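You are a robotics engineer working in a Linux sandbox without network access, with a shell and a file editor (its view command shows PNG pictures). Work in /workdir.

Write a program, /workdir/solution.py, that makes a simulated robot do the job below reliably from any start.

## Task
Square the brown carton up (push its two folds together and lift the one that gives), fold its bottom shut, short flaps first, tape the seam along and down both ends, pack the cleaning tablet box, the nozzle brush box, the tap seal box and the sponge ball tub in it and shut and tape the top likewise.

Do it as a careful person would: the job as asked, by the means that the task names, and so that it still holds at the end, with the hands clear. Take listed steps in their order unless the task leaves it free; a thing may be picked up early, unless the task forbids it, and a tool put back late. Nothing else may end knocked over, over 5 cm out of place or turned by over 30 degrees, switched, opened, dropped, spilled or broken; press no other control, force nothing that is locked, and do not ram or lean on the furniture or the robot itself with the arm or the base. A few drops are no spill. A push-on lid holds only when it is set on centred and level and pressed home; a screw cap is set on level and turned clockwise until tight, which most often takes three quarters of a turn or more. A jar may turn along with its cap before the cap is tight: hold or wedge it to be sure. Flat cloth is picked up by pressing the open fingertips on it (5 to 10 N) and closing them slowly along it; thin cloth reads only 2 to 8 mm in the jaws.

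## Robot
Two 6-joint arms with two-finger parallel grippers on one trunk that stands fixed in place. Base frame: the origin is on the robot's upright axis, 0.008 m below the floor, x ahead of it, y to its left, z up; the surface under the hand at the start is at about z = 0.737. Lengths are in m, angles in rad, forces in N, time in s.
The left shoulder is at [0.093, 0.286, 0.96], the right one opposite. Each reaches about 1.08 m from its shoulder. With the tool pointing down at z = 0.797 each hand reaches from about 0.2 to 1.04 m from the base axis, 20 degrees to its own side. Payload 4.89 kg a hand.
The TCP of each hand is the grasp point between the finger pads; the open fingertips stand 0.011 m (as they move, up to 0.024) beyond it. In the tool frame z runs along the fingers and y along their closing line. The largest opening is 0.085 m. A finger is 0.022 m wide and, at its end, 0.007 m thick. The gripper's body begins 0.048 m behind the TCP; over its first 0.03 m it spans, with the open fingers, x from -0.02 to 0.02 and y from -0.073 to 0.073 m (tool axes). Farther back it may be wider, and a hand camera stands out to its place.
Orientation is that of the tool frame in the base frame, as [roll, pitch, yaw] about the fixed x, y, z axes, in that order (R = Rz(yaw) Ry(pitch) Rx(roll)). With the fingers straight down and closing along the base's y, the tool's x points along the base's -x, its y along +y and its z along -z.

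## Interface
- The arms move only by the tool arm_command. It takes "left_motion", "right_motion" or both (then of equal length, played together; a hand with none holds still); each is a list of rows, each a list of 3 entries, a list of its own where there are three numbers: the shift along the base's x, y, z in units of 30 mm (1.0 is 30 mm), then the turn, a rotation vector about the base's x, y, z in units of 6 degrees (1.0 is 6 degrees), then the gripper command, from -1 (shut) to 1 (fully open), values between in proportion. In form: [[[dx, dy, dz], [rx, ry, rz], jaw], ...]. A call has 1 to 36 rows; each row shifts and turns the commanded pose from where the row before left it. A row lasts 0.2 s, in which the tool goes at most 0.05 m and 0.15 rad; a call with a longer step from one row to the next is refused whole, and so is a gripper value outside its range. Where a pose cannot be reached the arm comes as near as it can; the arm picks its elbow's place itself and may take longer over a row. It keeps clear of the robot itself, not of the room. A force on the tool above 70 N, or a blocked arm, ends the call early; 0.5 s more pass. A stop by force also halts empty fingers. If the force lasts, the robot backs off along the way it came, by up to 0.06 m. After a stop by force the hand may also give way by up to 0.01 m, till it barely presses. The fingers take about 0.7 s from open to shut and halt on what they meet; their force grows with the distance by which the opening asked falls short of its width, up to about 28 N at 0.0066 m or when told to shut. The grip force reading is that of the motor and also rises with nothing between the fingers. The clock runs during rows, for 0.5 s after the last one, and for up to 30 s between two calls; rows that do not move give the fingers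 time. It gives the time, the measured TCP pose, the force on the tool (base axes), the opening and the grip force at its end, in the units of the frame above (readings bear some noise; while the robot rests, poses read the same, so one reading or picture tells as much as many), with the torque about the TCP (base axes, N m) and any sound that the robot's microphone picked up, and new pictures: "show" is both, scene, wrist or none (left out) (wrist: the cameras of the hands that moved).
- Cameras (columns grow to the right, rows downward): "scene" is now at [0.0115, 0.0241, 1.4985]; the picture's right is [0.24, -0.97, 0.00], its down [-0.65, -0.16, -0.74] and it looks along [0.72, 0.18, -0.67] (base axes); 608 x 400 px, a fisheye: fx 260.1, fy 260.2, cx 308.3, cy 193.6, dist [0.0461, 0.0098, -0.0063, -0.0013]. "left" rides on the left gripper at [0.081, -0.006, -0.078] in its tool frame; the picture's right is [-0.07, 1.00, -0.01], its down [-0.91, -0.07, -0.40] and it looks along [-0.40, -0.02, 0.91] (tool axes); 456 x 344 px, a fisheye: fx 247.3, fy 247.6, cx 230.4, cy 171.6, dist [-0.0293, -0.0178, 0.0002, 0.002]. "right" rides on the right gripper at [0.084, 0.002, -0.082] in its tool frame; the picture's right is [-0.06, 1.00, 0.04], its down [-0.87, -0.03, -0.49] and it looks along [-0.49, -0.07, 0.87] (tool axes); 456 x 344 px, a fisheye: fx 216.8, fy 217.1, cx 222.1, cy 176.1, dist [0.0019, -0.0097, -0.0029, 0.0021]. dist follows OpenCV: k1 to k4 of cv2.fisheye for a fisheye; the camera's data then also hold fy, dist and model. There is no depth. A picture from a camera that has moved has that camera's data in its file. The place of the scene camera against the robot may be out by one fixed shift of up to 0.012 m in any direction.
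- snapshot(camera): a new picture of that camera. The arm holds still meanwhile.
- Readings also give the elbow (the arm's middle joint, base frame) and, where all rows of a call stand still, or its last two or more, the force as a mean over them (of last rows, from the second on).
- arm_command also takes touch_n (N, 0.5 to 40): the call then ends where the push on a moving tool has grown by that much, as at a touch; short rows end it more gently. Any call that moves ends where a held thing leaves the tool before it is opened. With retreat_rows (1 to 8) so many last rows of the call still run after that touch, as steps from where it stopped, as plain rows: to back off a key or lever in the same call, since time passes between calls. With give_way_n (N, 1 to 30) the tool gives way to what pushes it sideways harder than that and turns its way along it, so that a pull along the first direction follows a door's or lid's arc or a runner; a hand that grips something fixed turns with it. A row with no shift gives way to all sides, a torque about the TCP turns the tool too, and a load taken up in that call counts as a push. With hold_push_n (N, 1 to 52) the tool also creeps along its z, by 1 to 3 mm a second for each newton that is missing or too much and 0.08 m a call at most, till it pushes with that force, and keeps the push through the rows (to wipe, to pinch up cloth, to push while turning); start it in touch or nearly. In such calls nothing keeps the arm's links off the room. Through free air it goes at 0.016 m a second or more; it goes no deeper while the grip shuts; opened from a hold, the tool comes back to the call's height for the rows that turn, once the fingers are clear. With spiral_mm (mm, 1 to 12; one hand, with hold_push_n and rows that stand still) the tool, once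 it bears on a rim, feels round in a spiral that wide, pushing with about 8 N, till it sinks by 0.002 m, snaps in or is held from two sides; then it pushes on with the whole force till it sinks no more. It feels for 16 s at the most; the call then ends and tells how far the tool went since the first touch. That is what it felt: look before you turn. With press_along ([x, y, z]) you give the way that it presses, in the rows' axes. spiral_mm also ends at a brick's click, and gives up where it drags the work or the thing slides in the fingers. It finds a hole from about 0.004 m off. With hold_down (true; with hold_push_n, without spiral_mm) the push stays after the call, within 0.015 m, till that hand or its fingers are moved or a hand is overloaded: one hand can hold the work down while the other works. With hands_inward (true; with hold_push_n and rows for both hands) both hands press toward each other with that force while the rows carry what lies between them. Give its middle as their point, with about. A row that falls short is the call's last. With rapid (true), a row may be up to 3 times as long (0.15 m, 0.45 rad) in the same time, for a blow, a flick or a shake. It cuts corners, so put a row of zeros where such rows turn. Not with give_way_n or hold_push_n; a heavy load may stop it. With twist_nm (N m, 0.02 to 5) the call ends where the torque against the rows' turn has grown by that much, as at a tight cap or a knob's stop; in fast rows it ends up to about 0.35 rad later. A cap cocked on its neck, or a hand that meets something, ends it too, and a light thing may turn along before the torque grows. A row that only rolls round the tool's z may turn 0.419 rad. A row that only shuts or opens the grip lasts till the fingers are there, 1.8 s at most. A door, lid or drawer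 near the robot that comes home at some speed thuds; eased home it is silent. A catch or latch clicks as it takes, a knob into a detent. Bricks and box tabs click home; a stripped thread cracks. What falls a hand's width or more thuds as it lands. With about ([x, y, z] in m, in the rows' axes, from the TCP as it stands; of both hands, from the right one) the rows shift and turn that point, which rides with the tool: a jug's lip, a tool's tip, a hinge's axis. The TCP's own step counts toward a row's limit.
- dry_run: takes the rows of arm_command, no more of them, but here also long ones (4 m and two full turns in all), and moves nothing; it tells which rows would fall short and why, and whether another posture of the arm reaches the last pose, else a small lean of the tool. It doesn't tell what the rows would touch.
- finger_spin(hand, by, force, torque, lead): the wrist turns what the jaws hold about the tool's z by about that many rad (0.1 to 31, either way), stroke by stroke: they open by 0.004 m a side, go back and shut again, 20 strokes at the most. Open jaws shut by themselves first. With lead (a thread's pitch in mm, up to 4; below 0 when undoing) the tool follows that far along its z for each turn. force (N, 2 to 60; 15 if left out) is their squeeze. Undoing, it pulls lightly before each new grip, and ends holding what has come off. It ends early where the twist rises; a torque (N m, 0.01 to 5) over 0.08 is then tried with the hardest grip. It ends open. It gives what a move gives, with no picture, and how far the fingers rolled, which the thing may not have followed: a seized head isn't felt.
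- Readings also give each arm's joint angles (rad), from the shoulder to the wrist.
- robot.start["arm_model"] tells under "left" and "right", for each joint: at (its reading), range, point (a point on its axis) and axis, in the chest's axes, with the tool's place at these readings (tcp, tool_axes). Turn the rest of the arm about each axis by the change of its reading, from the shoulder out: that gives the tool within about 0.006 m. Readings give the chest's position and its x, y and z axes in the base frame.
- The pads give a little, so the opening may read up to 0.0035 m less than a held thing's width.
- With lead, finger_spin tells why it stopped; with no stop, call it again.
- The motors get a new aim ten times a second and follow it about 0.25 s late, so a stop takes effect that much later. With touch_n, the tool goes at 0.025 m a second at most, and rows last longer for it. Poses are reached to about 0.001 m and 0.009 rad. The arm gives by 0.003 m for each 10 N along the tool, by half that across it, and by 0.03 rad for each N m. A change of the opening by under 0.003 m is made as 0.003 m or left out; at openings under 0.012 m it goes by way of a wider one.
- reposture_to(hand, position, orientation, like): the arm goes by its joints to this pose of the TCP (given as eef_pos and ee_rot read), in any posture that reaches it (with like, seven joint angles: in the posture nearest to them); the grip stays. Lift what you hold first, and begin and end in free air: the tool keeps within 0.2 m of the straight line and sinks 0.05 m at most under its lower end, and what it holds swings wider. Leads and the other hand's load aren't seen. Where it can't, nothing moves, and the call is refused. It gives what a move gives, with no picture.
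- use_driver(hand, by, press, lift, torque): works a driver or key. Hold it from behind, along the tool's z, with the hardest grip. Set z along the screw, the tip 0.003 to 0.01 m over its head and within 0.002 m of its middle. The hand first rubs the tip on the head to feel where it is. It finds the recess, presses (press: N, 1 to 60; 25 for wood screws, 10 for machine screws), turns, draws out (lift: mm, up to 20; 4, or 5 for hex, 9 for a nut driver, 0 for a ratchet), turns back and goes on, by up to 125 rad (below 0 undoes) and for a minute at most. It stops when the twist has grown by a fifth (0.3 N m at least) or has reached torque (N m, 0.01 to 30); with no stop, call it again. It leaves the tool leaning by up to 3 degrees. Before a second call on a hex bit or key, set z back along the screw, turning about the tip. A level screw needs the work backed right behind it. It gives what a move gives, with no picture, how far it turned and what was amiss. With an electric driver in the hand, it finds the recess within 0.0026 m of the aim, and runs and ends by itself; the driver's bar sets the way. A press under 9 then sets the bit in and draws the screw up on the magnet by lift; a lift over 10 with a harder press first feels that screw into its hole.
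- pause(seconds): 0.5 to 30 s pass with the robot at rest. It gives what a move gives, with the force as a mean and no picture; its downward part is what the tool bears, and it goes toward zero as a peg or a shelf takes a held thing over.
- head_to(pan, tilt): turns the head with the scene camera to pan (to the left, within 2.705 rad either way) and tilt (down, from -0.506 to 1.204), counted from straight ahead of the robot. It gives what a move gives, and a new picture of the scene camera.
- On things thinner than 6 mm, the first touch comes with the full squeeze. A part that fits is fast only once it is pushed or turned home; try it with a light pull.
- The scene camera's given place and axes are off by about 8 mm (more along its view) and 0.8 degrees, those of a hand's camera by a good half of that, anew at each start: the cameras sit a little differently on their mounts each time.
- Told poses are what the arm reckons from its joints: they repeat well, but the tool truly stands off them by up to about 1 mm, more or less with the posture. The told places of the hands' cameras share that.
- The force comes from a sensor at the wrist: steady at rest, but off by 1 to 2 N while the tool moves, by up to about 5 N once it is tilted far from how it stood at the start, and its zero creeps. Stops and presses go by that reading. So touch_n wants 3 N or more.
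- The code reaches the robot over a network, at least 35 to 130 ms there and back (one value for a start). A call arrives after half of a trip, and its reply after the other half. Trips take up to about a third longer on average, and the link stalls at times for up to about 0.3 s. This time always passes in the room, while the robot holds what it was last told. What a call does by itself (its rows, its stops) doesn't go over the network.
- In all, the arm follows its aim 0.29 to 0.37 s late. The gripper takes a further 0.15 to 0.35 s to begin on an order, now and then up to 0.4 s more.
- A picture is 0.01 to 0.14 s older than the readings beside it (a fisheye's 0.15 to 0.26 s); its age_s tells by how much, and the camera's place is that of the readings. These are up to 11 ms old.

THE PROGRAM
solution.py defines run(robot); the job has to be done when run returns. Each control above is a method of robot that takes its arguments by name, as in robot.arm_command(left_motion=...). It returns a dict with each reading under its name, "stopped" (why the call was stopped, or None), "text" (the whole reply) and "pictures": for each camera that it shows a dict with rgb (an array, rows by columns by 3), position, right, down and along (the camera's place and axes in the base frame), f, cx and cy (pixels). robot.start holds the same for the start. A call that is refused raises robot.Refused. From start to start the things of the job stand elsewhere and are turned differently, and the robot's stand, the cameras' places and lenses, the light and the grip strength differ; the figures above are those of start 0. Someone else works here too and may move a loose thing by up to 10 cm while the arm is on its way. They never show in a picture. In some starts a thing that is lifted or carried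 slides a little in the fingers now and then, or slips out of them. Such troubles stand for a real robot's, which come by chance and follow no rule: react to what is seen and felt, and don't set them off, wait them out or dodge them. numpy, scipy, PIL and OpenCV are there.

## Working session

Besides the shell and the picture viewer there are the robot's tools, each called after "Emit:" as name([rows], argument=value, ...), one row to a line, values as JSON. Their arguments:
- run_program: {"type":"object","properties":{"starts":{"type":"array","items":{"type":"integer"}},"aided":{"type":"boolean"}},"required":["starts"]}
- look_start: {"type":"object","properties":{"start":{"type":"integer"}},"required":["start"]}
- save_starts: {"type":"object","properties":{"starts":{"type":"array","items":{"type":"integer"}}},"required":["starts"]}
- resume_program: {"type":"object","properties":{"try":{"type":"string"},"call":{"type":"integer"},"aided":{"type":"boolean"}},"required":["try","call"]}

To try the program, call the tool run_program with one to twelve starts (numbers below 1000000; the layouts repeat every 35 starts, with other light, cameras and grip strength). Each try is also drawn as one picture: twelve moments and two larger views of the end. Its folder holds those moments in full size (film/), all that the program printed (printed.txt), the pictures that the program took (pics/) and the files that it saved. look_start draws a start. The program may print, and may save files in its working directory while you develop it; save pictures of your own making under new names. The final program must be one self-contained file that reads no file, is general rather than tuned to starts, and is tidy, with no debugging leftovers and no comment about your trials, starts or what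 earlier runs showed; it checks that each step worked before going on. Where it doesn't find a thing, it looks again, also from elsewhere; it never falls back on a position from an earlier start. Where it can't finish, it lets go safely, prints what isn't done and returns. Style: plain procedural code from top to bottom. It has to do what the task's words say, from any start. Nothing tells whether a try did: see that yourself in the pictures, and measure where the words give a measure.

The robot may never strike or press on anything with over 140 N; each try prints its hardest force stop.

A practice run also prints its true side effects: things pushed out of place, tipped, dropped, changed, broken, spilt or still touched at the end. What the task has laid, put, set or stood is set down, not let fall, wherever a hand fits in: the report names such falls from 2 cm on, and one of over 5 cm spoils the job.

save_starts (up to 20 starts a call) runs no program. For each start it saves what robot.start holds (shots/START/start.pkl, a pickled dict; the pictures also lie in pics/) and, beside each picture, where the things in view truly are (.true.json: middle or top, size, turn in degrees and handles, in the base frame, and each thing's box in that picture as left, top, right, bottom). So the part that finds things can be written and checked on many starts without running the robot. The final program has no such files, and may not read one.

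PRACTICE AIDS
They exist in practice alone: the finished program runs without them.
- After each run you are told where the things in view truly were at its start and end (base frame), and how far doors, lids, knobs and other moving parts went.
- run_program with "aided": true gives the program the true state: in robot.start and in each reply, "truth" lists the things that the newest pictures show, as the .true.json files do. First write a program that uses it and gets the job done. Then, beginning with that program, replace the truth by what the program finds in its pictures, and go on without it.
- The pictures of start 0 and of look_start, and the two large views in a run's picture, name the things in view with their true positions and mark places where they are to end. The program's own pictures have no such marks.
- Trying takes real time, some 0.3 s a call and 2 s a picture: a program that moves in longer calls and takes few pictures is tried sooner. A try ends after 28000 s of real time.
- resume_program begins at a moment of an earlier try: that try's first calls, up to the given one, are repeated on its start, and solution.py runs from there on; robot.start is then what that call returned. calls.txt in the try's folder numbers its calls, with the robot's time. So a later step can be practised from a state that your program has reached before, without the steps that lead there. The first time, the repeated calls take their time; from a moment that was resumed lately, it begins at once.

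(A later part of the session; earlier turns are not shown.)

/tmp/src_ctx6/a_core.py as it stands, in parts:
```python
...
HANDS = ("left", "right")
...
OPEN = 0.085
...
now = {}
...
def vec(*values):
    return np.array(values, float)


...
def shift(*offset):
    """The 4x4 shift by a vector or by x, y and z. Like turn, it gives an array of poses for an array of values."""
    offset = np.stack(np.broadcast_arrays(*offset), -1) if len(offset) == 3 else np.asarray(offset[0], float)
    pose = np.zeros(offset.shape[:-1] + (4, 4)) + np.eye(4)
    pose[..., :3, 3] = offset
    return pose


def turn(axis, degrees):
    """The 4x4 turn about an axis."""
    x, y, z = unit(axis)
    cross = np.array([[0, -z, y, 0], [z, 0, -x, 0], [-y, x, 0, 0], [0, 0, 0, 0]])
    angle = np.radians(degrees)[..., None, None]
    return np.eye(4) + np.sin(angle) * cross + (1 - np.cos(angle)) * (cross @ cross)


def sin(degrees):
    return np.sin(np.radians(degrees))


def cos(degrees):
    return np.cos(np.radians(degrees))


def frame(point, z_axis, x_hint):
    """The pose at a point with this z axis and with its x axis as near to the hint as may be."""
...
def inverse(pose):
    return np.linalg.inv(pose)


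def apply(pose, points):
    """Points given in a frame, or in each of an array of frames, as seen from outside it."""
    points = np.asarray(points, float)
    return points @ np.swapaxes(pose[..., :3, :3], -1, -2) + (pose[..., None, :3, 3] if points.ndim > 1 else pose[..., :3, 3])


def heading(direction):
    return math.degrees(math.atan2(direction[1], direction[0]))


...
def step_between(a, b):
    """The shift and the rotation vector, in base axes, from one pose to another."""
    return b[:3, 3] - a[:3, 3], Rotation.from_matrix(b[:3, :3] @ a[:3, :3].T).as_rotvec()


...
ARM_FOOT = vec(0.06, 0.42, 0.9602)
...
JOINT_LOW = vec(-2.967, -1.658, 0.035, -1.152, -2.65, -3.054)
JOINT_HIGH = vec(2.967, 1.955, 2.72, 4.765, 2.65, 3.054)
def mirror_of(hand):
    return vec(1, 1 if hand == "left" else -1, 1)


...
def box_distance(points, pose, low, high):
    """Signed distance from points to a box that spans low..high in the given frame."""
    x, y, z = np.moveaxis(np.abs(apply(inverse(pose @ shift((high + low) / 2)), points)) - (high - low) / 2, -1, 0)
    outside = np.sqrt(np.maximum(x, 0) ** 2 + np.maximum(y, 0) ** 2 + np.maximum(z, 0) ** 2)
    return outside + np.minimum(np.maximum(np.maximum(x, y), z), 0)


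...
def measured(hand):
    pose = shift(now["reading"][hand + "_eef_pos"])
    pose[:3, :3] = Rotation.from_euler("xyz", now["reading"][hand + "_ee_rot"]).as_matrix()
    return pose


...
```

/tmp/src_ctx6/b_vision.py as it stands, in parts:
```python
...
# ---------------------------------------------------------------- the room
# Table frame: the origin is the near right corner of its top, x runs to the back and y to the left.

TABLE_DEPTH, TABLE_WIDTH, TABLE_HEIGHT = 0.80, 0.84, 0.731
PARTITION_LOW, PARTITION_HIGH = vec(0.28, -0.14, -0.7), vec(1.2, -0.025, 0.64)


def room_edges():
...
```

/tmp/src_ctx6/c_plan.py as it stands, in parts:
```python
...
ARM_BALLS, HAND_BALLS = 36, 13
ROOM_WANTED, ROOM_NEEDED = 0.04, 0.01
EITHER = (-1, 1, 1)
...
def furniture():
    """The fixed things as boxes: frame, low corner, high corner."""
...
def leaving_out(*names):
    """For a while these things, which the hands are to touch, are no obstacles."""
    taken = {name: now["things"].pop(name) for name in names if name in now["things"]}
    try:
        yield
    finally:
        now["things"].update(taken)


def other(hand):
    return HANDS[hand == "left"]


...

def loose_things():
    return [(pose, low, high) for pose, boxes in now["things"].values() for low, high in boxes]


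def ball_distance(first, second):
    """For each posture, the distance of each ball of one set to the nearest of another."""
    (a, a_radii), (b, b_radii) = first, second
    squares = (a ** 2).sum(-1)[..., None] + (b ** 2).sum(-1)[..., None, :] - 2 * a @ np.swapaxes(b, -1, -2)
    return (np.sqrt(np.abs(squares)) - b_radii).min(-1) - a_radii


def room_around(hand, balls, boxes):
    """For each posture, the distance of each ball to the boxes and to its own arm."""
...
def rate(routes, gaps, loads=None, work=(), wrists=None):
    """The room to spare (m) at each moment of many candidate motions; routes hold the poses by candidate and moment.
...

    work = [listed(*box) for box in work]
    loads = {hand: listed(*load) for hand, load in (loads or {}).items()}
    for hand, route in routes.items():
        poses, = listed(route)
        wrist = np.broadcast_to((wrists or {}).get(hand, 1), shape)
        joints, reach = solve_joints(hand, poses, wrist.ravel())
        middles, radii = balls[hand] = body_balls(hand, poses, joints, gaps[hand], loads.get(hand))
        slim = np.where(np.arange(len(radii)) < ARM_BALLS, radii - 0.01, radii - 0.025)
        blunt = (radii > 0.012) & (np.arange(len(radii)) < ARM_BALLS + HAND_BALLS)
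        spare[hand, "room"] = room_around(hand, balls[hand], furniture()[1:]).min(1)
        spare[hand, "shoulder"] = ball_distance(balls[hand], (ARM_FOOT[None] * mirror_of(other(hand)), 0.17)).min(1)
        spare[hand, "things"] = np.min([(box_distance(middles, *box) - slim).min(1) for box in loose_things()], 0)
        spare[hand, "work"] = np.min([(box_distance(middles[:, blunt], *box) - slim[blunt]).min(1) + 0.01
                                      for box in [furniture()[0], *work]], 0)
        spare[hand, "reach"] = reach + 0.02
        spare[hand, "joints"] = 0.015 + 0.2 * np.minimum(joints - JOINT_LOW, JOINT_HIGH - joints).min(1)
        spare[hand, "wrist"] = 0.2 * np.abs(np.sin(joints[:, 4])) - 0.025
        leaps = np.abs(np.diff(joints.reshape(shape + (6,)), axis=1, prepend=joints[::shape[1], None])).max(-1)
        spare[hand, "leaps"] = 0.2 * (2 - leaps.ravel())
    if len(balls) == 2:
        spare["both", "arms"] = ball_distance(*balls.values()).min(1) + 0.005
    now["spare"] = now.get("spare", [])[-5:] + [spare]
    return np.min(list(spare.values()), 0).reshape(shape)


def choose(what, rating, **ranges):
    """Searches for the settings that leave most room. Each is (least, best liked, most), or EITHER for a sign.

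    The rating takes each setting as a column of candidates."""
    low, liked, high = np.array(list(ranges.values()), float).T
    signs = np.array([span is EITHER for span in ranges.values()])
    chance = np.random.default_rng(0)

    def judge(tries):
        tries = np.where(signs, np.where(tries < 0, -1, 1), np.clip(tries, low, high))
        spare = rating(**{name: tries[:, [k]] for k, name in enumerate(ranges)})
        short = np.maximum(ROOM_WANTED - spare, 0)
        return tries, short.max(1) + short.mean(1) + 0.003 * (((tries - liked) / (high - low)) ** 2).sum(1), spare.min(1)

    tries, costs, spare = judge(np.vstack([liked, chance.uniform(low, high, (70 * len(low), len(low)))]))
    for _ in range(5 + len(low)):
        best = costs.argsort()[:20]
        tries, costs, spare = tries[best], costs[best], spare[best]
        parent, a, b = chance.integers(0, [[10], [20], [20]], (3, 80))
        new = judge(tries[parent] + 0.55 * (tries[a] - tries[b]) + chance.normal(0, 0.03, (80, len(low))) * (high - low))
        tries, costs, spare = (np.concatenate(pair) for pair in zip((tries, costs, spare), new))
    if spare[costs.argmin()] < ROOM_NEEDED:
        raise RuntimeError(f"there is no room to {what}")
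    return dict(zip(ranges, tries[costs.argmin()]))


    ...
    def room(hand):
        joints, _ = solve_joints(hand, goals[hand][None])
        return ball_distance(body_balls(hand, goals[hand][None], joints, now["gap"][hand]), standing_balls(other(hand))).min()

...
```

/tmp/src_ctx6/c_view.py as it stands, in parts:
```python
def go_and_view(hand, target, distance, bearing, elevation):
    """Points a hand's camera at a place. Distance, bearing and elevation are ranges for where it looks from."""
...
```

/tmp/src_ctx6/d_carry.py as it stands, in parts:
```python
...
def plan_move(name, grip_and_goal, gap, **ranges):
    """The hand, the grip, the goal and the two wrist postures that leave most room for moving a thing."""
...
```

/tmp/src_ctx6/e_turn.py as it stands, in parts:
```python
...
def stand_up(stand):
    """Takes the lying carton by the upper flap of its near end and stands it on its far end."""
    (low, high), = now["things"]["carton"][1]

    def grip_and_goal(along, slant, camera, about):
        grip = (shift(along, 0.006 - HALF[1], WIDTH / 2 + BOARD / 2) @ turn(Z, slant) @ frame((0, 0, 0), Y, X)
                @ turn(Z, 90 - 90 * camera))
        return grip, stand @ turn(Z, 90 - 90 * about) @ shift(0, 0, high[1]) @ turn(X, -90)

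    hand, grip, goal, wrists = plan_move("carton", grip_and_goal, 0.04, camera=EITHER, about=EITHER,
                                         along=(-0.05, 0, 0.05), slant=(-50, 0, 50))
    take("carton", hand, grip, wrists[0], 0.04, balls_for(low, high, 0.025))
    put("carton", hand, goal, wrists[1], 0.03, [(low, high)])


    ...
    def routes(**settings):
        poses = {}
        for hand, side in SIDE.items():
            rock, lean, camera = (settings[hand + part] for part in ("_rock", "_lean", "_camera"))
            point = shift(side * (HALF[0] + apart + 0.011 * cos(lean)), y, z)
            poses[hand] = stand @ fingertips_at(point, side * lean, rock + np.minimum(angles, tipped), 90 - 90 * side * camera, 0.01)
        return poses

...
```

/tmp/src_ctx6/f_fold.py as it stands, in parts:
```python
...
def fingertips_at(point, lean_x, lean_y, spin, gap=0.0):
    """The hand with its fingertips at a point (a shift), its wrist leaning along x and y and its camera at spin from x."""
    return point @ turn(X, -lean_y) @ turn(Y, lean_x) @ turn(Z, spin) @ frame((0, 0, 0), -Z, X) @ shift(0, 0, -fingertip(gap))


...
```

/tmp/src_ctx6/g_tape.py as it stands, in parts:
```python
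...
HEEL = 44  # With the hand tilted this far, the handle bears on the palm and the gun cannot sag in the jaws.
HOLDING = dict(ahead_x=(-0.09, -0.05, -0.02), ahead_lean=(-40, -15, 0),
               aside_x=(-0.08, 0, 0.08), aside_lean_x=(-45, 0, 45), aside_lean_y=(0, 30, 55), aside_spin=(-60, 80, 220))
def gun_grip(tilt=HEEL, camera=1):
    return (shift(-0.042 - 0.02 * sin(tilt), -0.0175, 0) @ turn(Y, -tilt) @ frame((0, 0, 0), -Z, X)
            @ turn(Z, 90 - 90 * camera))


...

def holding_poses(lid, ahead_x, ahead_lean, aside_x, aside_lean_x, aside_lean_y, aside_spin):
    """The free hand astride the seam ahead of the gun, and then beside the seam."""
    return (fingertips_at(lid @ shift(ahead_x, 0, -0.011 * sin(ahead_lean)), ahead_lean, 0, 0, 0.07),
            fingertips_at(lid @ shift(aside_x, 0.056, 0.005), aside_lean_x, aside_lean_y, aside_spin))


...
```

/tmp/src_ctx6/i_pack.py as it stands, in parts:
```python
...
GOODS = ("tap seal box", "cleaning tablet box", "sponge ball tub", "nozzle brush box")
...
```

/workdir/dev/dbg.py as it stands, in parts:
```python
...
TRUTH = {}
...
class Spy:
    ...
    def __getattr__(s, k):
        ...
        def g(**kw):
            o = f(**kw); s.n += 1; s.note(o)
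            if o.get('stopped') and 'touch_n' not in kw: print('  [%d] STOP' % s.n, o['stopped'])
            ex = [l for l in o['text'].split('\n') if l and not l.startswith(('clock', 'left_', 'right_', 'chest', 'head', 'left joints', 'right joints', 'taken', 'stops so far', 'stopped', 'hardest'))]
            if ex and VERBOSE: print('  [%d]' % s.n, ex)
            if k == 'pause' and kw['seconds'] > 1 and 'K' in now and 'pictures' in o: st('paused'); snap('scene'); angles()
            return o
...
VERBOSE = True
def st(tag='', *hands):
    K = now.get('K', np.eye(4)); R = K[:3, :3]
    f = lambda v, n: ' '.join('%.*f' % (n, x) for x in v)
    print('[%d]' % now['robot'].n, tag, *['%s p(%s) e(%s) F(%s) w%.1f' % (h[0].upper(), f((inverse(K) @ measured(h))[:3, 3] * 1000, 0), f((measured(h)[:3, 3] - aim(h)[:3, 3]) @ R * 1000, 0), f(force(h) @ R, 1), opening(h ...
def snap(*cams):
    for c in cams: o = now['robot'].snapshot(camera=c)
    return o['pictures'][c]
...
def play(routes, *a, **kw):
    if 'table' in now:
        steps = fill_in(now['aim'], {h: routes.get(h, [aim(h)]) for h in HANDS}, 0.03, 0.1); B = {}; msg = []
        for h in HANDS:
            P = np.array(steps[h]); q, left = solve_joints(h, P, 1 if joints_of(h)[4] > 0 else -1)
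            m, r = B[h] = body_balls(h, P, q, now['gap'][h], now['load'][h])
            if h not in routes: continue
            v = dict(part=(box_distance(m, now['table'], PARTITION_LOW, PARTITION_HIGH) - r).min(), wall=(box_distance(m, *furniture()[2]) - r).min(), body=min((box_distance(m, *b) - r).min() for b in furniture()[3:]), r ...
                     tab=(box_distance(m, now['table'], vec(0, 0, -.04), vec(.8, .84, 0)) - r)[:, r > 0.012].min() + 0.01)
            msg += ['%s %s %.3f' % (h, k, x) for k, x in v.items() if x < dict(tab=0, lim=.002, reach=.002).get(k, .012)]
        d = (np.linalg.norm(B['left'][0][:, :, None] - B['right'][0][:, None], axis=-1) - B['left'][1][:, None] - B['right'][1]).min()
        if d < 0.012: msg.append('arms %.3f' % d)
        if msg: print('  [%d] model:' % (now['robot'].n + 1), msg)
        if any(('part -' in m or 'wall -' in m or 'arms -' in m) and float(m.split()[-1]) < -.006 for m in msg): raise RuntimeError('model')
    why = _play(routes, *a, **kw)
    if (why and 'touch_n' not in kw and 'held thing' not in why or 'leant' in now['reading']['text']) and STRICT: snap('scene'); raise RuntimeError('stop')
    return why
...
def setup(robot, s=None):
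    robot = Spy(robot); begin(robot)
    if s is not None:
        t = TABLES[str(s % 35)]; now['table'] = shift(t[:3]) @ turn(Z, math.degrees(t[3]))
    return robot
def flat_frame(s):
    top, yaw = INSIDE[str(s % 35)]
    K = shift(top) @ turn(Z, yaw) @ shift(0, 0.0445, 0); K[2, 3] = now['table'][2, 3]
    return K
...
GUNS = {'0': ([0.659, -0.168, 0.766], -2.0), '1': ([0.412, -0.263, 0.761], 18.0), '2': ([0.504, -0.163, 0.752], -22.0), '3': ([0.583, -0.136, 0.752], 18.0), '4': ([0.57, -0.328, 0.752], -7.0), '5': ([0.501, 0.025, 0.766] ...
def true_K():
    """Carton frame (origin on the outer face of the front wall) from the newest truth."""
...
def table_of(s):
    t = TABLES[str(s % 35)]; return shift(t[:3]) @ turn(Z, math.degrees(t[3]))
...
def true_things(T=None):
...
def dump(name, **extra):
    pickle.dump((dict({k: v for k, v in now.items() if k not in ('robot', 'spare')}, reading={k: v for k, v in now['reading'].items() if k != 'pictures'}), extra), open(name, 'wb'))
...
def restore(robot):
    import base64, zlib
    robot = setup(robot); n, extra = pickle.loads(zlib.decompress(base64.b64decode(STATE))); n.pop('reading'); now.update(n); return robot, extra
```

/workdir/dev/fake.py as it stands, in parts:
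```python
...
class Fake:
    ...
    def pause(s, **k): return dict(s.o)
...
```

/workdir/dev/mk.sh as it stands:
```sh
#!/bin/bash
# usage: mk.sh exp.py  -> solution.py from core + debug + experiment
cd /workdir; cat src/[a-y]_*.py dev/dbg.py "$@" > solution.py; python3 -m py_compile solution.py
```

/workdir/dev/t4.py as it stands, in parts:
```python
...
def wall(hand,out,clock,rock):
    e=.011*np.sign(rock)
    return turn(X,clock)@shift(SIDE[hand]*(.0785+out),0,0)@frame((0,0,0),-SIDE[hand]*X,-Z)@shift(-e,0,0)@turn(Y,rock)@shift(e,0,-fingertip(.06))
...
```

```bash
cd /workdir && git init -q . 2>/dev/null; printf 'runs\nshots\nstart0\n*.png\n__pycache__\n*.pkl\n' > .gitignore; git add -A >/dev/null 2>&1; git -c user.name=a -c user.email=a@a commit -qm ctx6 2>&1 | tail -1
mv src/b_vision.py src/c_see.py
cat > src/b_things.py <<'E'


# ---------------------------------------------------------------- the things
# Table frame: the origin is the near right corner of its top, x runs to the back and y to the left.
# Carton frame: the origin is its middle, x runs to the fold that gives, y to the top flaps and z to the back wall.
# Lid frame: the origin is the middle of the standing carton's upper end, x runs along its length and z up.
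# Gun frame: the origin is its middle, x runs to the nose and z along the roll's axle.

TABLE_DEPTH, TABLE_WIDTH, TABLE_HEIGHT = 0.80, 0.84, 0.731
PARTITION_LOW, PARTITION_HIGH = vec(0.28, -0.14, -0.7), vec(1.2, -0.025, 0.64)

LENGTH, WIDTH, HEIGHT, FLAP, BOARD = 0.22, 0.15, 0.101, 0.075, 0.0035
HALF = vec(LENGTH / 2 + BOARD, HEIGHT / 2 + FLAP, WIDTH / 2 + BOARD)
SHUT = HEIGHT / 2 + BOARD
BOTTOM, TOP = -1, 1

ROLLER, GUN_HEIGHT = vec(0.1415, -0.0505, 0), 0.029
GUN_BALLS = np.array([(0.036 + 0.028 * cos(a), 0.009 + 0.028 * sin(a), 0, 0.033) for a in range(0, 360, 60)]
                     + [(x, -0.017, 0, 0.018) for x in (-0.14, -0.11, -0.08)]
                     + [(0.135, -0.045, 0, 0.028), (0.1, -0.03, 0, 0.028)])
GUN_BOXES = [(vec(-0.018, -0.045, -0.029), vec(0.09, 0.063, 0.029)), (vec(0.05, -0.063, -0.029), vec(0.154, -0.01, 0.029)),
             (vec(-0.153, -0.029, -0.029), vec(0, -0.005, 0.018))]

SEALS, TABLETS, TUB, BRUSHES = GOODS = "tap seal box", "cleaning tablet box", "sponge ball tub", "nozzle brush box"


def flaps(end, long):
    """Where two opposite flaps are among the carton's folds: the angle between its walls, then how far each flap is shut."""
    return 1 + 4 * (end == TOP) + 2 * long + np.arange(2)


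def carton_boards(folds):
    """The four walls and the eight flaps as boxes: their frames, their low corners and their high corners."""
    long = np.array([False, False, True, True])
    slant = WIDTH / 2 * vec(cos(folds[0]), 0, sin(folds[0]))
    walls = shift(np.array([-LENGTH / 2 * X, LENGTH / 2 * X, -slant, slant])) @ turn(Y, vec(-folds[0], 180 - folds[0], 180, 0))
    half = np.where(long[:, None], vec(HALF[0], HEIGHT / 2, 0), vec(WIDTH / 2, HEIGHT / 2 - BOARD, 0))
    hinges = [walls @ turn(Z, 90 - 90 * end) @ shift(half * Y) @ turn(X, -folds[flaps(end, False)[0]:][:4]) for end in (BOTTOM, TOP)]
    wide = (half - BOARD) * X
    return (np.concatenate([walls, *hinges]), np.concatenate([-half, -wide, -wide]),
            np.concatenate([half, wide + FLAP * Y, wide + FLAP * Y]) + BOARD * Z)


def corners(frames, lows, highs):
    """The eight corners of each of some boxes."""
    points = np.where(np.array(list(np.ndindex(2, 2, 2))), highs[:, None], lows[:, None])
    return apply(frames, points)


def note_carton(pose, folds):
    points = corners(*carton_boards(folds))
    now["folds"] = folds
    now["things"]["carton"] = pose, [(points.min((0, 1)), points.max((0, 1)))]


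def note_folds(which, angle):
    now["folds"][which] = angle
    note_carton(place_of("carton"), now["folds"])


def place_of(name):
    return now["things"][name][0]


def on_table(x, y, yaw, height=0.0):
    return now["table"] @ shift(x, y, height) @ turn(Z, yaw)


def table_place(name):
    """Where a thing is in the table frame: x, y, yaw and height."""
    pose = inverse(now["table"]) @ place_of(name)
    return pose[0, 3], pose[1, 3], heading(pose[:3, 0]), pose[2, 3]


def lid_frame():
    pose = place_of("carton")
    return frame(pose[:3, 3] + SHUT * Z, Z, pose[:3, 0] * np.sign(pose[:3, 0] @ now["stand"][:3, 0]))


def shut_box(lid, top=0.0):
    return lid, vec(-HALF[0], -HALF[2], -HALF[1] - SHUT), vec(HALF[0], HALF[2], top)


def lies_near(pose, goal, distance, degrees):
    offset, rotation = step_between(pose, goal)
    return np.linalg.norm(offset) < distance and np.linalg.norm(rotation) < math.radians(degrees)
E
python3 - <<'E'
import re
s=open('src/c_see.py').read()
s=s.replace('''# Table frame: the origin is the near right corner of its top, x runs to the back and y to the left.

TABLE_DEPTH, TABLE_WIDTH, TABLE_HEIGHT = 0.80, 0.84, 0.731
PARTITION_LOW, PARTITION_HIGH = vec(0.28, -0.14, -0.7), vec(1.2, -0.025, 0.64)

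''','')
open('src/c_see.py','w').write(s)
s=open('src/c_plan.py').read()
a=s.index('        slim = np.where'); b=s.index('        spare[hand, "wrist"]')
s=s[:a]+'''        of_arm = np.arange(len(radii)) < ARM_BALLS
        blunt = (radii > 0.012) & (np.arange(len(radii)) < ARM_BALLS + HAND_BALLS)
        to_things = np.min([box_distance(middles, *box) for box in loose_things()], 0) - radii
        to_work = np.min([box_distance(middles, *box) for box in [furniture()[0], *work]], 0) - radii
        spare[hand, "room"] = room_around(hand, balls[hand], furniture()[1:]).min(1)
        spare[hand, "shoulder"] = ball_distance(balls[hand], (ARM_FOOT[None] * mirror_of(other(hand)), 0.17)).min(1)
        spare[hand, "things"] = ROOM_NEEDED + np.where(of_arm, to_things, 2.5 * to_things).min(1)
        spare[hand, "work"] = ROOM_NEEDED + np.where(of_arm, 1.5 * to_work, 3 * to_work + 0.009)[:, blunt].min(1)
        spare[hand, "reach"] = ROOM_NEEDED + 1.5 * reach
        spare[hand, "joints"] = ROOM_NEEDED + 0.25 * np.minimum(joints - JOINT_LOW, JOINT_HIGH - joints).min(1)
'''+s[b:]
s=s.replace('''def choose(what, rating, **ranges):
    """Searches for the settings that leave most room. Each is (least, best liked, most), or EITHER for a sign.
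''','''def rate_either(side, route, gap, wrist):
    """Rates a motion of one hand, the left or the right one by the sign of side."""
    return np.where(side < 0, *[rate({hand: route}, {hand: gap}, wrists={hand: wrist}) for hand in HANDS])


def search(rating, **ranges):
    """The settings that leave most room, and that room. Each is (least, best liked, most), or EITHER for a sign.
''')
s=s.replace('''    if spare[costs.argmin()] < ROOM_NEEDED:
        raise RuntimeError(f"there is no room to {what}")
    return dict(zip(ranges, tries[costs.argmin()]))
''','''    return dict(zip(ranges, tries[costs.argmin()])), spare[costs.argmin()]


def choose(what, rating, **ranges):
    chosen, spare = search(rating, **ranges)
    if spare < ROOM_NEEDED:
        raise RuntimeError(f"there is no room to {what}")
    return chosen
''')
open('src/c_plan.py','w').write(s)
E
```

```text
bash: line 349: git: command not found
```

```bash
cd /workdir && python3 - <<'E'
s=open('src/e_turn.py').read()
s=s.replace('route[:, moments]','route[..., moments, :, :]').replace('''rate({"left": routes["left"][:, -2:]}, gaps), rate({"right": routes["right"][:, [23, 29]]}, gaps)])''','''rate({"right": routes["right"][:, [23, 29]]}, gaps)])''')
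s=s.replace('''    moments = [0, 1, 6, 8, 9, 10, 11, 14, 17, 19]
    return np.hstack([rate({hand: route[..., moments, :, :] for hand, route in routes.items()}, gaps),''','''    moments = [0, 1, 6, 8, 9, 10, 11, 14, 17, 19]
    return np.hstack([rate({"left": routes["left"][..., moments + [20, 21], :, :], "right": routes["right"][:, moments + [19, 19]]}, gaps),''')
open('src/e_turn.py','w').write(s)
E
export OMP_NUM_THREADS=1 OPENBLAS_NUM_THREADS=1; time python3 dev/t11.py 22 14 2>&1 | cut -c1-220 | tail -30
```

```text
  File "/workdir/src/c_plan.py", line 146, in search
    tries, costs, spare = judge(np.vstack([liked, chance.uniform(low, high, (70 * len(low), len(low)))]))
                          ~~~~~^^^^^^^^^^^^^^^^^^^^^^^^^^^^^^^^^^^^^^^^^^^^^^^^^^^^^^^^^^^^^^^^^^^^^^^^^^
  File "/workdir/src/c_plan.py", line 142, in judge
    spare = rating(**{name: tries[:, [k]] for k, name in enumerate(ranges)})
  File "/workdir/src/e_turn.py", line 48, in rate_place
    return np.hstack([rate_squaring(on_table(x, y, yaw), **settings), room_along(sliding("carton", x, y, yaw), balls)])
                                                                                 ~~~~~~~^^^^^^^^^^^^^^^^^^^^^
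  File "/workdir/src/d_carry.py", line 118, in sliding
    first_x, first_y, first_yaw, height = table_place(name)
                                          ~~~~~~~~~~~^^^^^^
  File "/workdir/src/b_things.py", line 71, in table_place
    pose = inverse(now["table"]) @ place_of(name)
                                   ~~~~~~~~^^^^^^
  File "/workdir/src/b_things.py", line 62, in place_of
    return now["things"][name][0]
           ~~~~~~~~~~~~~^^^^^^
KeyError: 'carton'
"""

The above exception was the direct cause of the following exception:

Traceback (most recent call last):
  File "/workdir/dev/t11.py", line 15, in <module>
    sweep(job)
    ~~~~~^^^^^
  File "<string>", line 35, in sweep
KeyError: 'carton'
real	0m6.675s
user	0m10.149s
sys	0m2.420s
```

```bash
cd /workdir && python3 - <<'E'
s=open('src/c_plan.py').read()
s=s.replace('''    taken = {name: now["things"].pop(name) for name in names if name in now["things"]}
    try:
        yield
    finally:
        now["things"].update(taken)
''','''    before = now["left out"]
    now["left out"] = before + names
    try:
        yield
    finally:
        now["left out"] = before
''').replace('''    return [(pose, low, high) for pose, boxes in now["things"].values() for low, high in boxes]''','''    return [(pose, *box) for name, (pose, boxes) in now["things"].items() if name not in now["left out"] for box in boxes]''')
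open('src/c_plan.py','w').write(s)
s=open('src/a_core.py').read()
s=s.replace('''    now.update(robot=robot, reading=robot.start, aim={}, gap={}, load=dict.fromkeys(HANDS), things={}, held=None, heard="")
''','''    now.update({"robot": robot, "reading": robot.start, "aim": {}, "gap": {}, "load": dict.fromkeys(HANDS), "held": None,
                "heard": "", "things": {}, "left out": (), "packed": {}})
''')
open('src/a_core.py','w').write(s)
E
export OMP_NUM_THREADS=1 OPENBLAS_NUM_THREADS=1; time python3 dev/t11.py 22 14 2>&1 | cut -c1-220 | tail -30
```

```text
22 12 11 40 40 -37 31 40 40 40 36 40 40 33 11 40 12 40 30 38 40 40 30 40 36 30 40 40 32 24 40 14 40 40 40 40 (33s)
  plan lay_out_work  0.013@29/37 x=0.11 y=0.30 yaw=-144 ahead=-0.04 ahead=-24 aside=0.02 aside=-37 aside=28 aside=90 | 1l.room=0.014@7 3l.room=0.014@10 3l.reach=0.013@7
  plan lay_out_work  0.011@3/4 x=0.10 y=0.08 yaw=-20 wrist=1 | 0l.room=0.011@1
  plan plan  -0.037@1/14 twist=1 camer=-1 | 0r.things=-0.037@1
  plan fetch_gun  0.011@1/2 wrist=1 | 0l.room=0.011@1
  [68] model: ['left body 0.011']
  [69] model: ['left body 0.011']
  plan draw_tape  0.013@10/18 ahead=-0.05 ahead=-18 aside=-0.00 aside=-1 aside=31 aside=82 | 1l.room=0.014@7 1l.reach=0.013@7
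  [81] model: ['left reach 0.002']
  [90] model: ['left body 0.010']
  [91] model: ['left body 0.010']
  way left 0.035 None 1.7s [ 0.55  1.06  0.46  1.21  1.37 -2.53] [ 0.12  0.49  2.2   1.11 -0.33  1.57] [0.035 0.031] [36 37]
  plan draw_tape  0.014@13/18 ahead=-0.05 ahead=-18 aside=-0.00 aside=-1 aside=31 aside=82 | 1l.room=0.014@10
14 31 40 40 40 3 40 40 40 40 34 40 40 32 40 40 31 40 40 37 40 40 -49 27 40 -49 -65 40 40 -21 -65 34 40 -65 40 40 40 30 40 40 31 40 40 40 40 (35s)
  plan plan  0.003@11/14 twist=1 camer=-1 | 0l.room=0.003@11
  plan pack tap -0.049@1/5 side=-1 first=1 last=1 lean=8 spin=-1 | 0l.room=-0.049@1 0l.reach=-0.049@0
  plan pack tap -0.049@1/5 side=-1 first=1 last=1 lean=8 spin=-1 | 0l.room=-0.049@1 0l.reach=-0.049@0
  plan pack noz -0.065@0/5 side=-1 first=1 last=1 lean=-8 spin=-1 | 0l.reach=-0.065@0
  plan pack spo -0.022@1/5 side=-1 first=1 last=1 lean=14 spin=133 | 0l.room=-0.022@1 0l.reach=-0.022@1
  plan pack noz -0.065@0/5 side=-1 first=1 last=1 lean=-8 spin=-1 | 0l.reach=-0.065@0
  plan pack noz -0.065@0/5 side=-1 first=1 last=1 lean=-8 spin=-1 | 0l.reach=-0.065@0
real	0m34.908s
user	1m0.540s
sys	0m6.359s
```

```bash
cd /workdir && export OMP_NUM_THREADS=1 OPENBLAS_NUM_THREADS=1; timeout 570 python3 dev/t11.py $(seq 0 17) > /tmp/sw1.txt 2>&1; cat > dev/sw.sh <<'E'
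#!/bin/bash
cat "$@" | grep -v -e 'plan pack' -e 'plan plan' -e 'way .* 0.035' | sed -E 's/^( ?[0-9]+) .*\(([0-9]+s)\)/#\1/' | cut -c1-170 | awk '/^#/{printf "%s ", $0; next}{print ""; printf "%s", $0}'
E
chmod +x dev/sw.sh; dev/sw.sh /tmp/sw1.txt
```

```text
# 0 
  plan lay_out_work  0.012@3/37 x=0.11 y=0.30 yaw=-121 ahead=-0.02 ahead=-15 aside=-0.05 aside=-8 aside=16 aside=67 | 0b.arms=0.012@2 2b.arms=0.012@2
  plan draw_tape  0.013@2/18 ahead=-0.02 ahead=-16 aside=0.06 aside=44 aside=36 aside=76 | 0r.reach=0.014@0 0b.arms=0.013@2
  [73] model: ['arms 0.004']
  [74] model: ['arms 0.007']# 1 # 2 # 3 
  [72] model: ['arms 0.011']# 4 # 5 # 6 # 7 # 8 
  plan slide_flat_carton  0.003@1/21 x=0.10 y=0.33 yaw=35 twist=1 camer=1 | 0r.room=0.003@1
  FAIL there is no room to square the carton ['job:14', 'square_up:75']# 9 #10 #11 
  [1] model: ['right part -0.001']
  plan slide_flat_carton  0.010@15/21 x=0.10 y=0.37 yaw=35 twist=1 camer=1 | 0r.room=0.010@6
  FAIL there is no room to square the carton ['job:14', 'square_up:75']#12 
  [2] model: ['right part 0.010']#13 
  [1] model: ['right part 0.012']
  way right 0.018 None 2.1s [0.2  0.67 1.14 1.61 1.43 2.17] [ 0.18  0.3   2.64  1.37 -1.47  1.57] [0.032 0.015] [ 8 36]
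  FAIL the right hand has no free way to where it has to go ['job:14', '<lambda>:26', 'stand_up:160', 'carry_to_stand:113', 'take:70', 'arrive:25', 'travel:225']#14 #15 
  [1] model: ['right part -0.005']#16 
  plan slide_gun  0.005@1/9 side=1 wrist=1 camer=1 tilt=35 | 0l.things=0.005@1 1r.things=0.005@1
  FAIL there is no room to slide the gun ['job:14', '<lambda>:24', 'slide_gun:83', 'choose:160']#17 
  plan carry_to_stand  -0.005@1/5 side=1 first=-1 last=1 face=1 camer=1 about=1 along=0.01 slant=-50 | 2r.room=-0.005@1 2r.joints=-0.005@0
  FAIL there is no room to stand the carton up ['job:14', '<lambda>:26', 'stand_up:160', 'carry_to_stand:111']
```

```bash
cd /workdir && export OMP_NUM_THREADS=1 OPENBLAS_NUM_THREADS=1; timeout 570 python3 dev/t11.py $(seq 18 21) $(seq 23 34) > /tmp/sw2.txt 2>&1; dev/sw.sh /tmp/sw2.txt
```

```text
#18 
  plan carry_to_stand  -0.019@1/5 side=1 first=-1 last=1 face=1 camer=1 about=1 along=0.04 slant=-50 | 2r.room=-0.019@1 2r.joints=-0.019@0
  FAIL there is no room to stand the carton up ['job:14', '<lambda>:26', 'stand_up:160', 'carry_to_stand:111']#19 
  [1] model: ['right part -0.001']
  plan slide_flat_carton  -0.010@1/21 x=0.10 y=0.43 yaw=-35 twist=1 camer=-1 | 0r.room=-0.010@1
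  FAIL there is no room to square the carton ['job:14', 'square_up:75']#20 #21 #23 
  way right 0.018 None 0.0s [-0.22 -0.2   2.48  2.14  0.9  -0.71] [0.81 1.53 0.44 0.4  2.07 1.57] [ 0.027 -0.004] [37 16]
  FAIL the right hand has no free way to where it has to go ['job:14', '<lambda>:29', 'stand_up:160', 'carry_to_stand:113', 'take:70', 'arrive:25', 'travel:225']#24 #25 #26 #27 
  way right 0.018 None 0.0s [-0.16 -0.26  2.5   2.07  0.92 -0.75] [0.89 1.53 0.44 0.4  2.02 1.57] [ 0.027 -0.013] [37 16]
  FAIL the right hand has no free way to where it has to go ['job:14', '<lambda>:29', 'stand_up:160', 'carry_to_stand:113', 'take:70', 'arrive:25', 'travel:225']#28 #29 #30 
  [1] model: ['right part -0.006']#31 #32 #33 
  plan slide_flat_carton  0.013@15/21 x=0.11 y=0.35 yaw=35 twist=1 camer=1 | 0l.room=0.014@1 0r.room=0.014@0
  plan carry_to_stand  0.004@0/5 side=-1 first=1 last=1 face=1 camer=1 about=1 along=-0.04 slant=-28 | 0l.room=0.004@0 0l.shoulder=0.004@0 2r.things=0.006@1 3r.room=0.005
  FAIL there is no room to stand the carton up ['job:14', '<lambda>:26', 'stand_up:160', 'carry_to_stand:111']#34 
  [229] model: ['arms -0.005']
  [230] model: ['arms 0.012']
```

```bash
cd /workdir && cat > dev/ed.py <<'E'
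def ed(path, *pairs):
    s = open('/workdir/' + path).read()
    for a, b in zip(pairs[::2], pairs[1::2]):
        if isinstance(a, tuple):
            i = s.index(a[0]); j = s.index(a[1], i) if a[1] else len(s); s = s[:i] + b + s[j:]
        else:
            assert a in s, a
            s = s.replace(a, b)
    open('/workdir/' + path, 'w').write(s)
E
python3 - <<'E'
exec(open('/workdir/dev/ed.py').read())
ed('src/e_turn.py',
('def lifting_hand','def stopping_hand'),'''def lifting_hand(place, angle, push, clear, twist, camera, sway):
    """The open right hand with one finger at the fold that gives and the other one clear above the upper wall."""
    lean, spin = 14, np.interp(angle, [14, 38], [90, 0])
    z = 2 * BOARD + WIDTH * sin(angle) + clear - OPEN * sin(lean) + 0.016 * sin(sway) * cos(spin)
    below = BOARD + WIDTH * sin(angle) - BOARD * cos(angle) - z
    x = (np.interp(angle, [20, 80], [-WIDTH / 2, 0]) + LENGTH / 2 + WIDTH * cos(angle) + BOARD * sin(angle) - push
         + FINGERTIPS[0] * sin(spin) - below * np.minimum(sin(lean) / cos(lean) * cos(spin), cos(angle) / sin(angle)))
    finger = shift(x, -0.015 * sin(spin), z) @ turn(X, -twist * sway) @ turn(Z, twist * spin)
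    return place @ fingertips_at(finger @ shift(OPEN / 2 * vec(-cos(lean), 0, sin(lean))), lean, 0, 90 * camera, OPEN)


''',
'def squaring_routes(place, twist, camera):','def squaring_routes(place, **settings):',
'clear, twist, camera)}','clear, **settings)}',
'yaw=(-35, yaw, 35), twist=EITHER, camera=EITHER)','yaw=(-35, yaw, 35), **SQUARING)',
'**settings), twist=EITHER, camera=EITHER)','**settings), **SQUARING)',
'def lifting_hand','SQUARING = dict(twist=EITHER, camera=EITHER, sway=(0, 0, 30))\n\n\ndef lifting_hand',
('    (low, high), = now["things"]["carton"][1]\n\n    def grip_and','    if spare < ROOM_NEEDED:\n        raise RuntimeError("there is no room to stand'),'''    (low, high), = now["things"]["carton"][1]
    hinges = carton_boards(now["folds"])[0][3 + flaps(end, False)[0]:]

    def grip_and_goal(long, second, along, slant, camera, about):
        grip = (hinges[2 * (long > 0) + (second > 0)] @ shift(along, FLAP - 0.006, BOARD / 2) @ turn(Z, slant)
                @ frame((0, 0, 0), -Y, X) @ turn(Z, 90 - 90 * camera))
        return grip, now["stand"] @ turn(Z, 90 - 90 * about) @ shift(0, 0, high[1] if end == BOTTOM else -low[1]) @ turn(X, 90 * end)

    hand, grip, goal, wrists, spare = plan_move("carton", grip_and_goal, 0.04, long=EITHER, second=EITHER, camera=EITHER,
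                                                about=EITHER, along=(-0.04, 0, 0.04), slant=(-50, 0, 50))
''')
ed('src/c_plan.py',
'''def loose_things():
    return [(pose, *box) for name, (pose, boxes) in now["things"].items() if name not in now["left out"] for box in boxes]''',
'''def loose_things(left_out=False):
    return [(pose, *box) for name, (pose, boxes) in now["things"].items() if (name in now["left out"]) == left_out for box in boxes]''',
'''        to_work = np.min(''','''        for box in loose_things(left_out=True):
            to_things[:, :27] = np.minimum(to_things[:, :27], box_distance(middles[:, :27], *box) - radii[:27])
        to_work = np.min(''',
'which the hands are to touch, are no obstacles.','which the hands are to touch, are obstacles to the arms alone.')
ed('src/g_tape.py',
'ahead_lean=(-40, -15, 0),','ahead_lean=(-40, -15, 0), ahead_spin=(-35, 0, 35),',
'ahead_x, ahead_lean, aside_x','ahead_x, ahead_lean, ahead_spin, aside_x',
'-0.011 * sin(ahead_lean)), ahead_lean','-FINGERTIPS[0] * sin(ahead_lean)) @ turn(Z, ahead_spin), ahead_lean',
'@ gun_grip(tilt, camera) @ WAY_IN[[','@ shift(0, 0, 0.011 * cos(2 * tilt)) @ gun_grip(tilt, camera) @ WAY_IN[[')
E
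export OMP_NUM_THREADS=1 OPENBLAS_NUM_THREADS=1; timeout 570 python3 dev/t11.py 0 3 8 11 13 16 17 18 19 23 27 33 34 > /tmp/sw1.txt 2>&1; dev/sw.sh /tmp/sw1.txt
```

```text
# 0 # 3 # 8 
  plan slide_clear cle 0.011@0/17 side=-1 wrist=1 lean_=-7 lean_=50 spin=15 x=0.29 y=0.60 | 0l.things=0.011@0 1r.things=0.011@0#11 
  [1] model: ['right part -0.001']#13 
  [1] model: ['right part 0.011']#16 
  [1] model: ['right part 0.005']#17 #18 #19 
  [1] model: ['right part -0.001']
  plan slide_clear tap 0.012@12/17 side=-1 wrist=1 lean_=-28 lean_=-10 spin=38 x=0.36 y=0.69 | #23 #27 #33 
  plan carry_to_stand  0.001@0/5 side=-1 first=1 last=1 long=-1 secon=1 camer=-1 about=1 along=0.02 slant=-50 | 0l.things=0.003@1 0l.reach=0.002@0 0l.joints=0.001@0 2r.th
  FAIL there is no room to stand the carton up ['job:14', '<lambda>:26', 'stand_up:164', 'carry_to_stand:115']#34 
  [229] model: ['arms -0.006']
  [230] model: ['arms 0.012']
```

```bash
cd /workdir && python3 - <<'E'
exec(open('/workdir/dev/ed.py').read())
ed('src/e_turn.py','    if plan()[1] < 0.028:','    if abs(table_place("carton")[2]) > 30 or plan()[1] < 0.028:','yaw=(-35, yaw, 35)','yaw=(-20, 0, 20)')
ed('dev/dbg.py',"if msg: print('  [%d] model:' % (now['robot'].n + 1), msg)","if msg: print('  [%d] model:' % (now['robot'].n + 1), msg, sys._getframe(1).f_code.co_name, sys._getframe(1).f_lineno)",
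"if ex and VERBOSE: print","ex = [l for l in ex if set(l.replace(',', '').split()) != {'heard:', 'rip'}]\n            if ex and VERBOSE: print")
E
cat > dev/aid.py <<'E'

LOOKS = [0]
def record(name):
    P = {c: snap(c) for c in ('scene', 'left', 'right')}; n = now['robot'].n
    for t in TRUTH.values():
        if t['n'] > n - 3: t['n'] = n
    LOOKS[0] += 1
    dump('look%03d.pkl' % LOOKS[0], what=name, truth={k: t for k, t in TRUTH.items() if t['n'] == n}, by=' '.join(sys._getframe(i).f_code.co_name for i in (2, 3, 4)),
         pictures={c: dict(p, rgb=cv2.imencode('.png', p['rgb'])[1]) for c, p in P.items()})
def true_carton():
    K, th = true_K(); B = K @ shift(.075 * cos(th), 0, .0035 + .075 * sin(th)); f = now.get('folds', np.zeros(9)).copy(); f[0] = th
    for i, k in enumerate('%s %s flap' % (w, e) for e in ('bottom', 'top') for w in ('left', 'right', 'front', 'back')):
        if k in TRUTH and TRUTH[k]['n'] == now['robot'].n: f[i + 1] = TRUTH[k]['now']
    return B, f
def off(a, b):
    d, r = step_between(a, b); return '(%.0f %.0f %.0f|%.0f)' % (*(d * 1000), np.degrees(np.linalg.norm(r)))
def see(name):
    record(name); old = place_of(name)
    if name == 'carton':
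        f0 = now['folds'].copy(); note_carton(*true_carton())
        if np.abs(f0 - now['folds']).max() > 4: print('   folds', now['folds'].round().astype(int))
    else:
        P, b = true_things()[name]
        if name == TUB: P[:3, :3] = old[:3, :3]
        now['things'][name] = P, b
    if not lies_near(old, place_of(name), .004, 2): print('   [%d]' % now['robot'].n, name, 'off', off(old, place_of(name)))
def see_gun_in_hand(grip):
    record('held gun'); t = TRUTH['red tape gun']; c, h = apply(grip @ inverse(measured('left')), [t['centre'], t['handles'][0]])
    a = math.degrees(math.atan2(h[2] - c[2], c[0] - h[0])); print('   in hand', c, round(a, 1))
    return inverse(shift(c[0], 0, c[2]) @ turn(Y, a)) @ grip
def check_tape(end): print('   heard', now['heard'].count('rip'), now['heard'].count('snap')); now['heard'] = ''
def check_packed(name):
    record('packed ' + name); now['packed'][name] = 2 * now['things'].pop(name)[1][0][1][2]
    print('   packed', name[:3], np.round(apply(inverse(lid_frame()), TRUTH[name]['centre']) * 1000))
def layout():
    g = TRUTH['red tape gun']['centre']; return int(min(GUNS, key=lambda k: np.linalg.norm(vec(*GUNS[k][0]) - g)))
def survey():
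    s = layout(); now['table'] = table_of(s); now['things'] = true_things()
    note_carton(flat_frame(s) @ shift(.075, 0, .0061), vec(2, *[0] * 8)); now["gun's place"] = table_place('gun')[:3]
    record('start')
    c = apply(now['table'], vec(.2, .42, 0)) - vec(0, 0, 1.5)
    now['robot'].head_to(pan=math.atan2(c[1], c[0]), tilt=math.atan2(-c[2], math.hypot(*c[:2])))
    for h in HANDS:
        for k, b in enumerate((-35, 35)):
            b += heading(now['table'][:3, 0]) + 180
            go_and_view(h, place_of('carton')[:3, 3], (.3 + .12 * k, .33 + .12 * k, .36 + .12 * k), (b - 30, b, b + 30), (55, 65, 80)); record('survey')
    now['things'].update(true_things())
import traceback
def run(robot):
    first = 0
    if 'STATE' in globals(): robot, x = restore(robot); first = x['step']
    else: robot = setup(robot)
    for i, (name, step) in list(enumerate(steps()))[first:globals().get('LAST', 99)]:
        now['reading'] = now['robot'].pause(seconds=.5); dump('s%d.pkl' % i, step=i); print('S%d@%d' % (i, robot.n), end=' ')
        try: step()
        except (RuntimeError, robot.Refused) as e:
            print('FAIL', name, e, [f.name + ':%d' % f.lineno for f in traceback.extract_tb(e.__traceback__)][1:]); st(); record('fail'); return
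    print('DONE')
E
export OMP_NUM_THREADS=1 OPENBLAS_NUM_THREADS=1; timeout 570 python3 dev/t11.py 33 34 > /tmp/sw1.txt 2>&1; dev/sw.sh /tmp/sw1.txt; dev/mk.sh dev/aid.py
```

```text
#33 #34 
  [231] model: ['arms -0.006'] drag 145
  [232] model: ['arms 0.012'] travel 233
```

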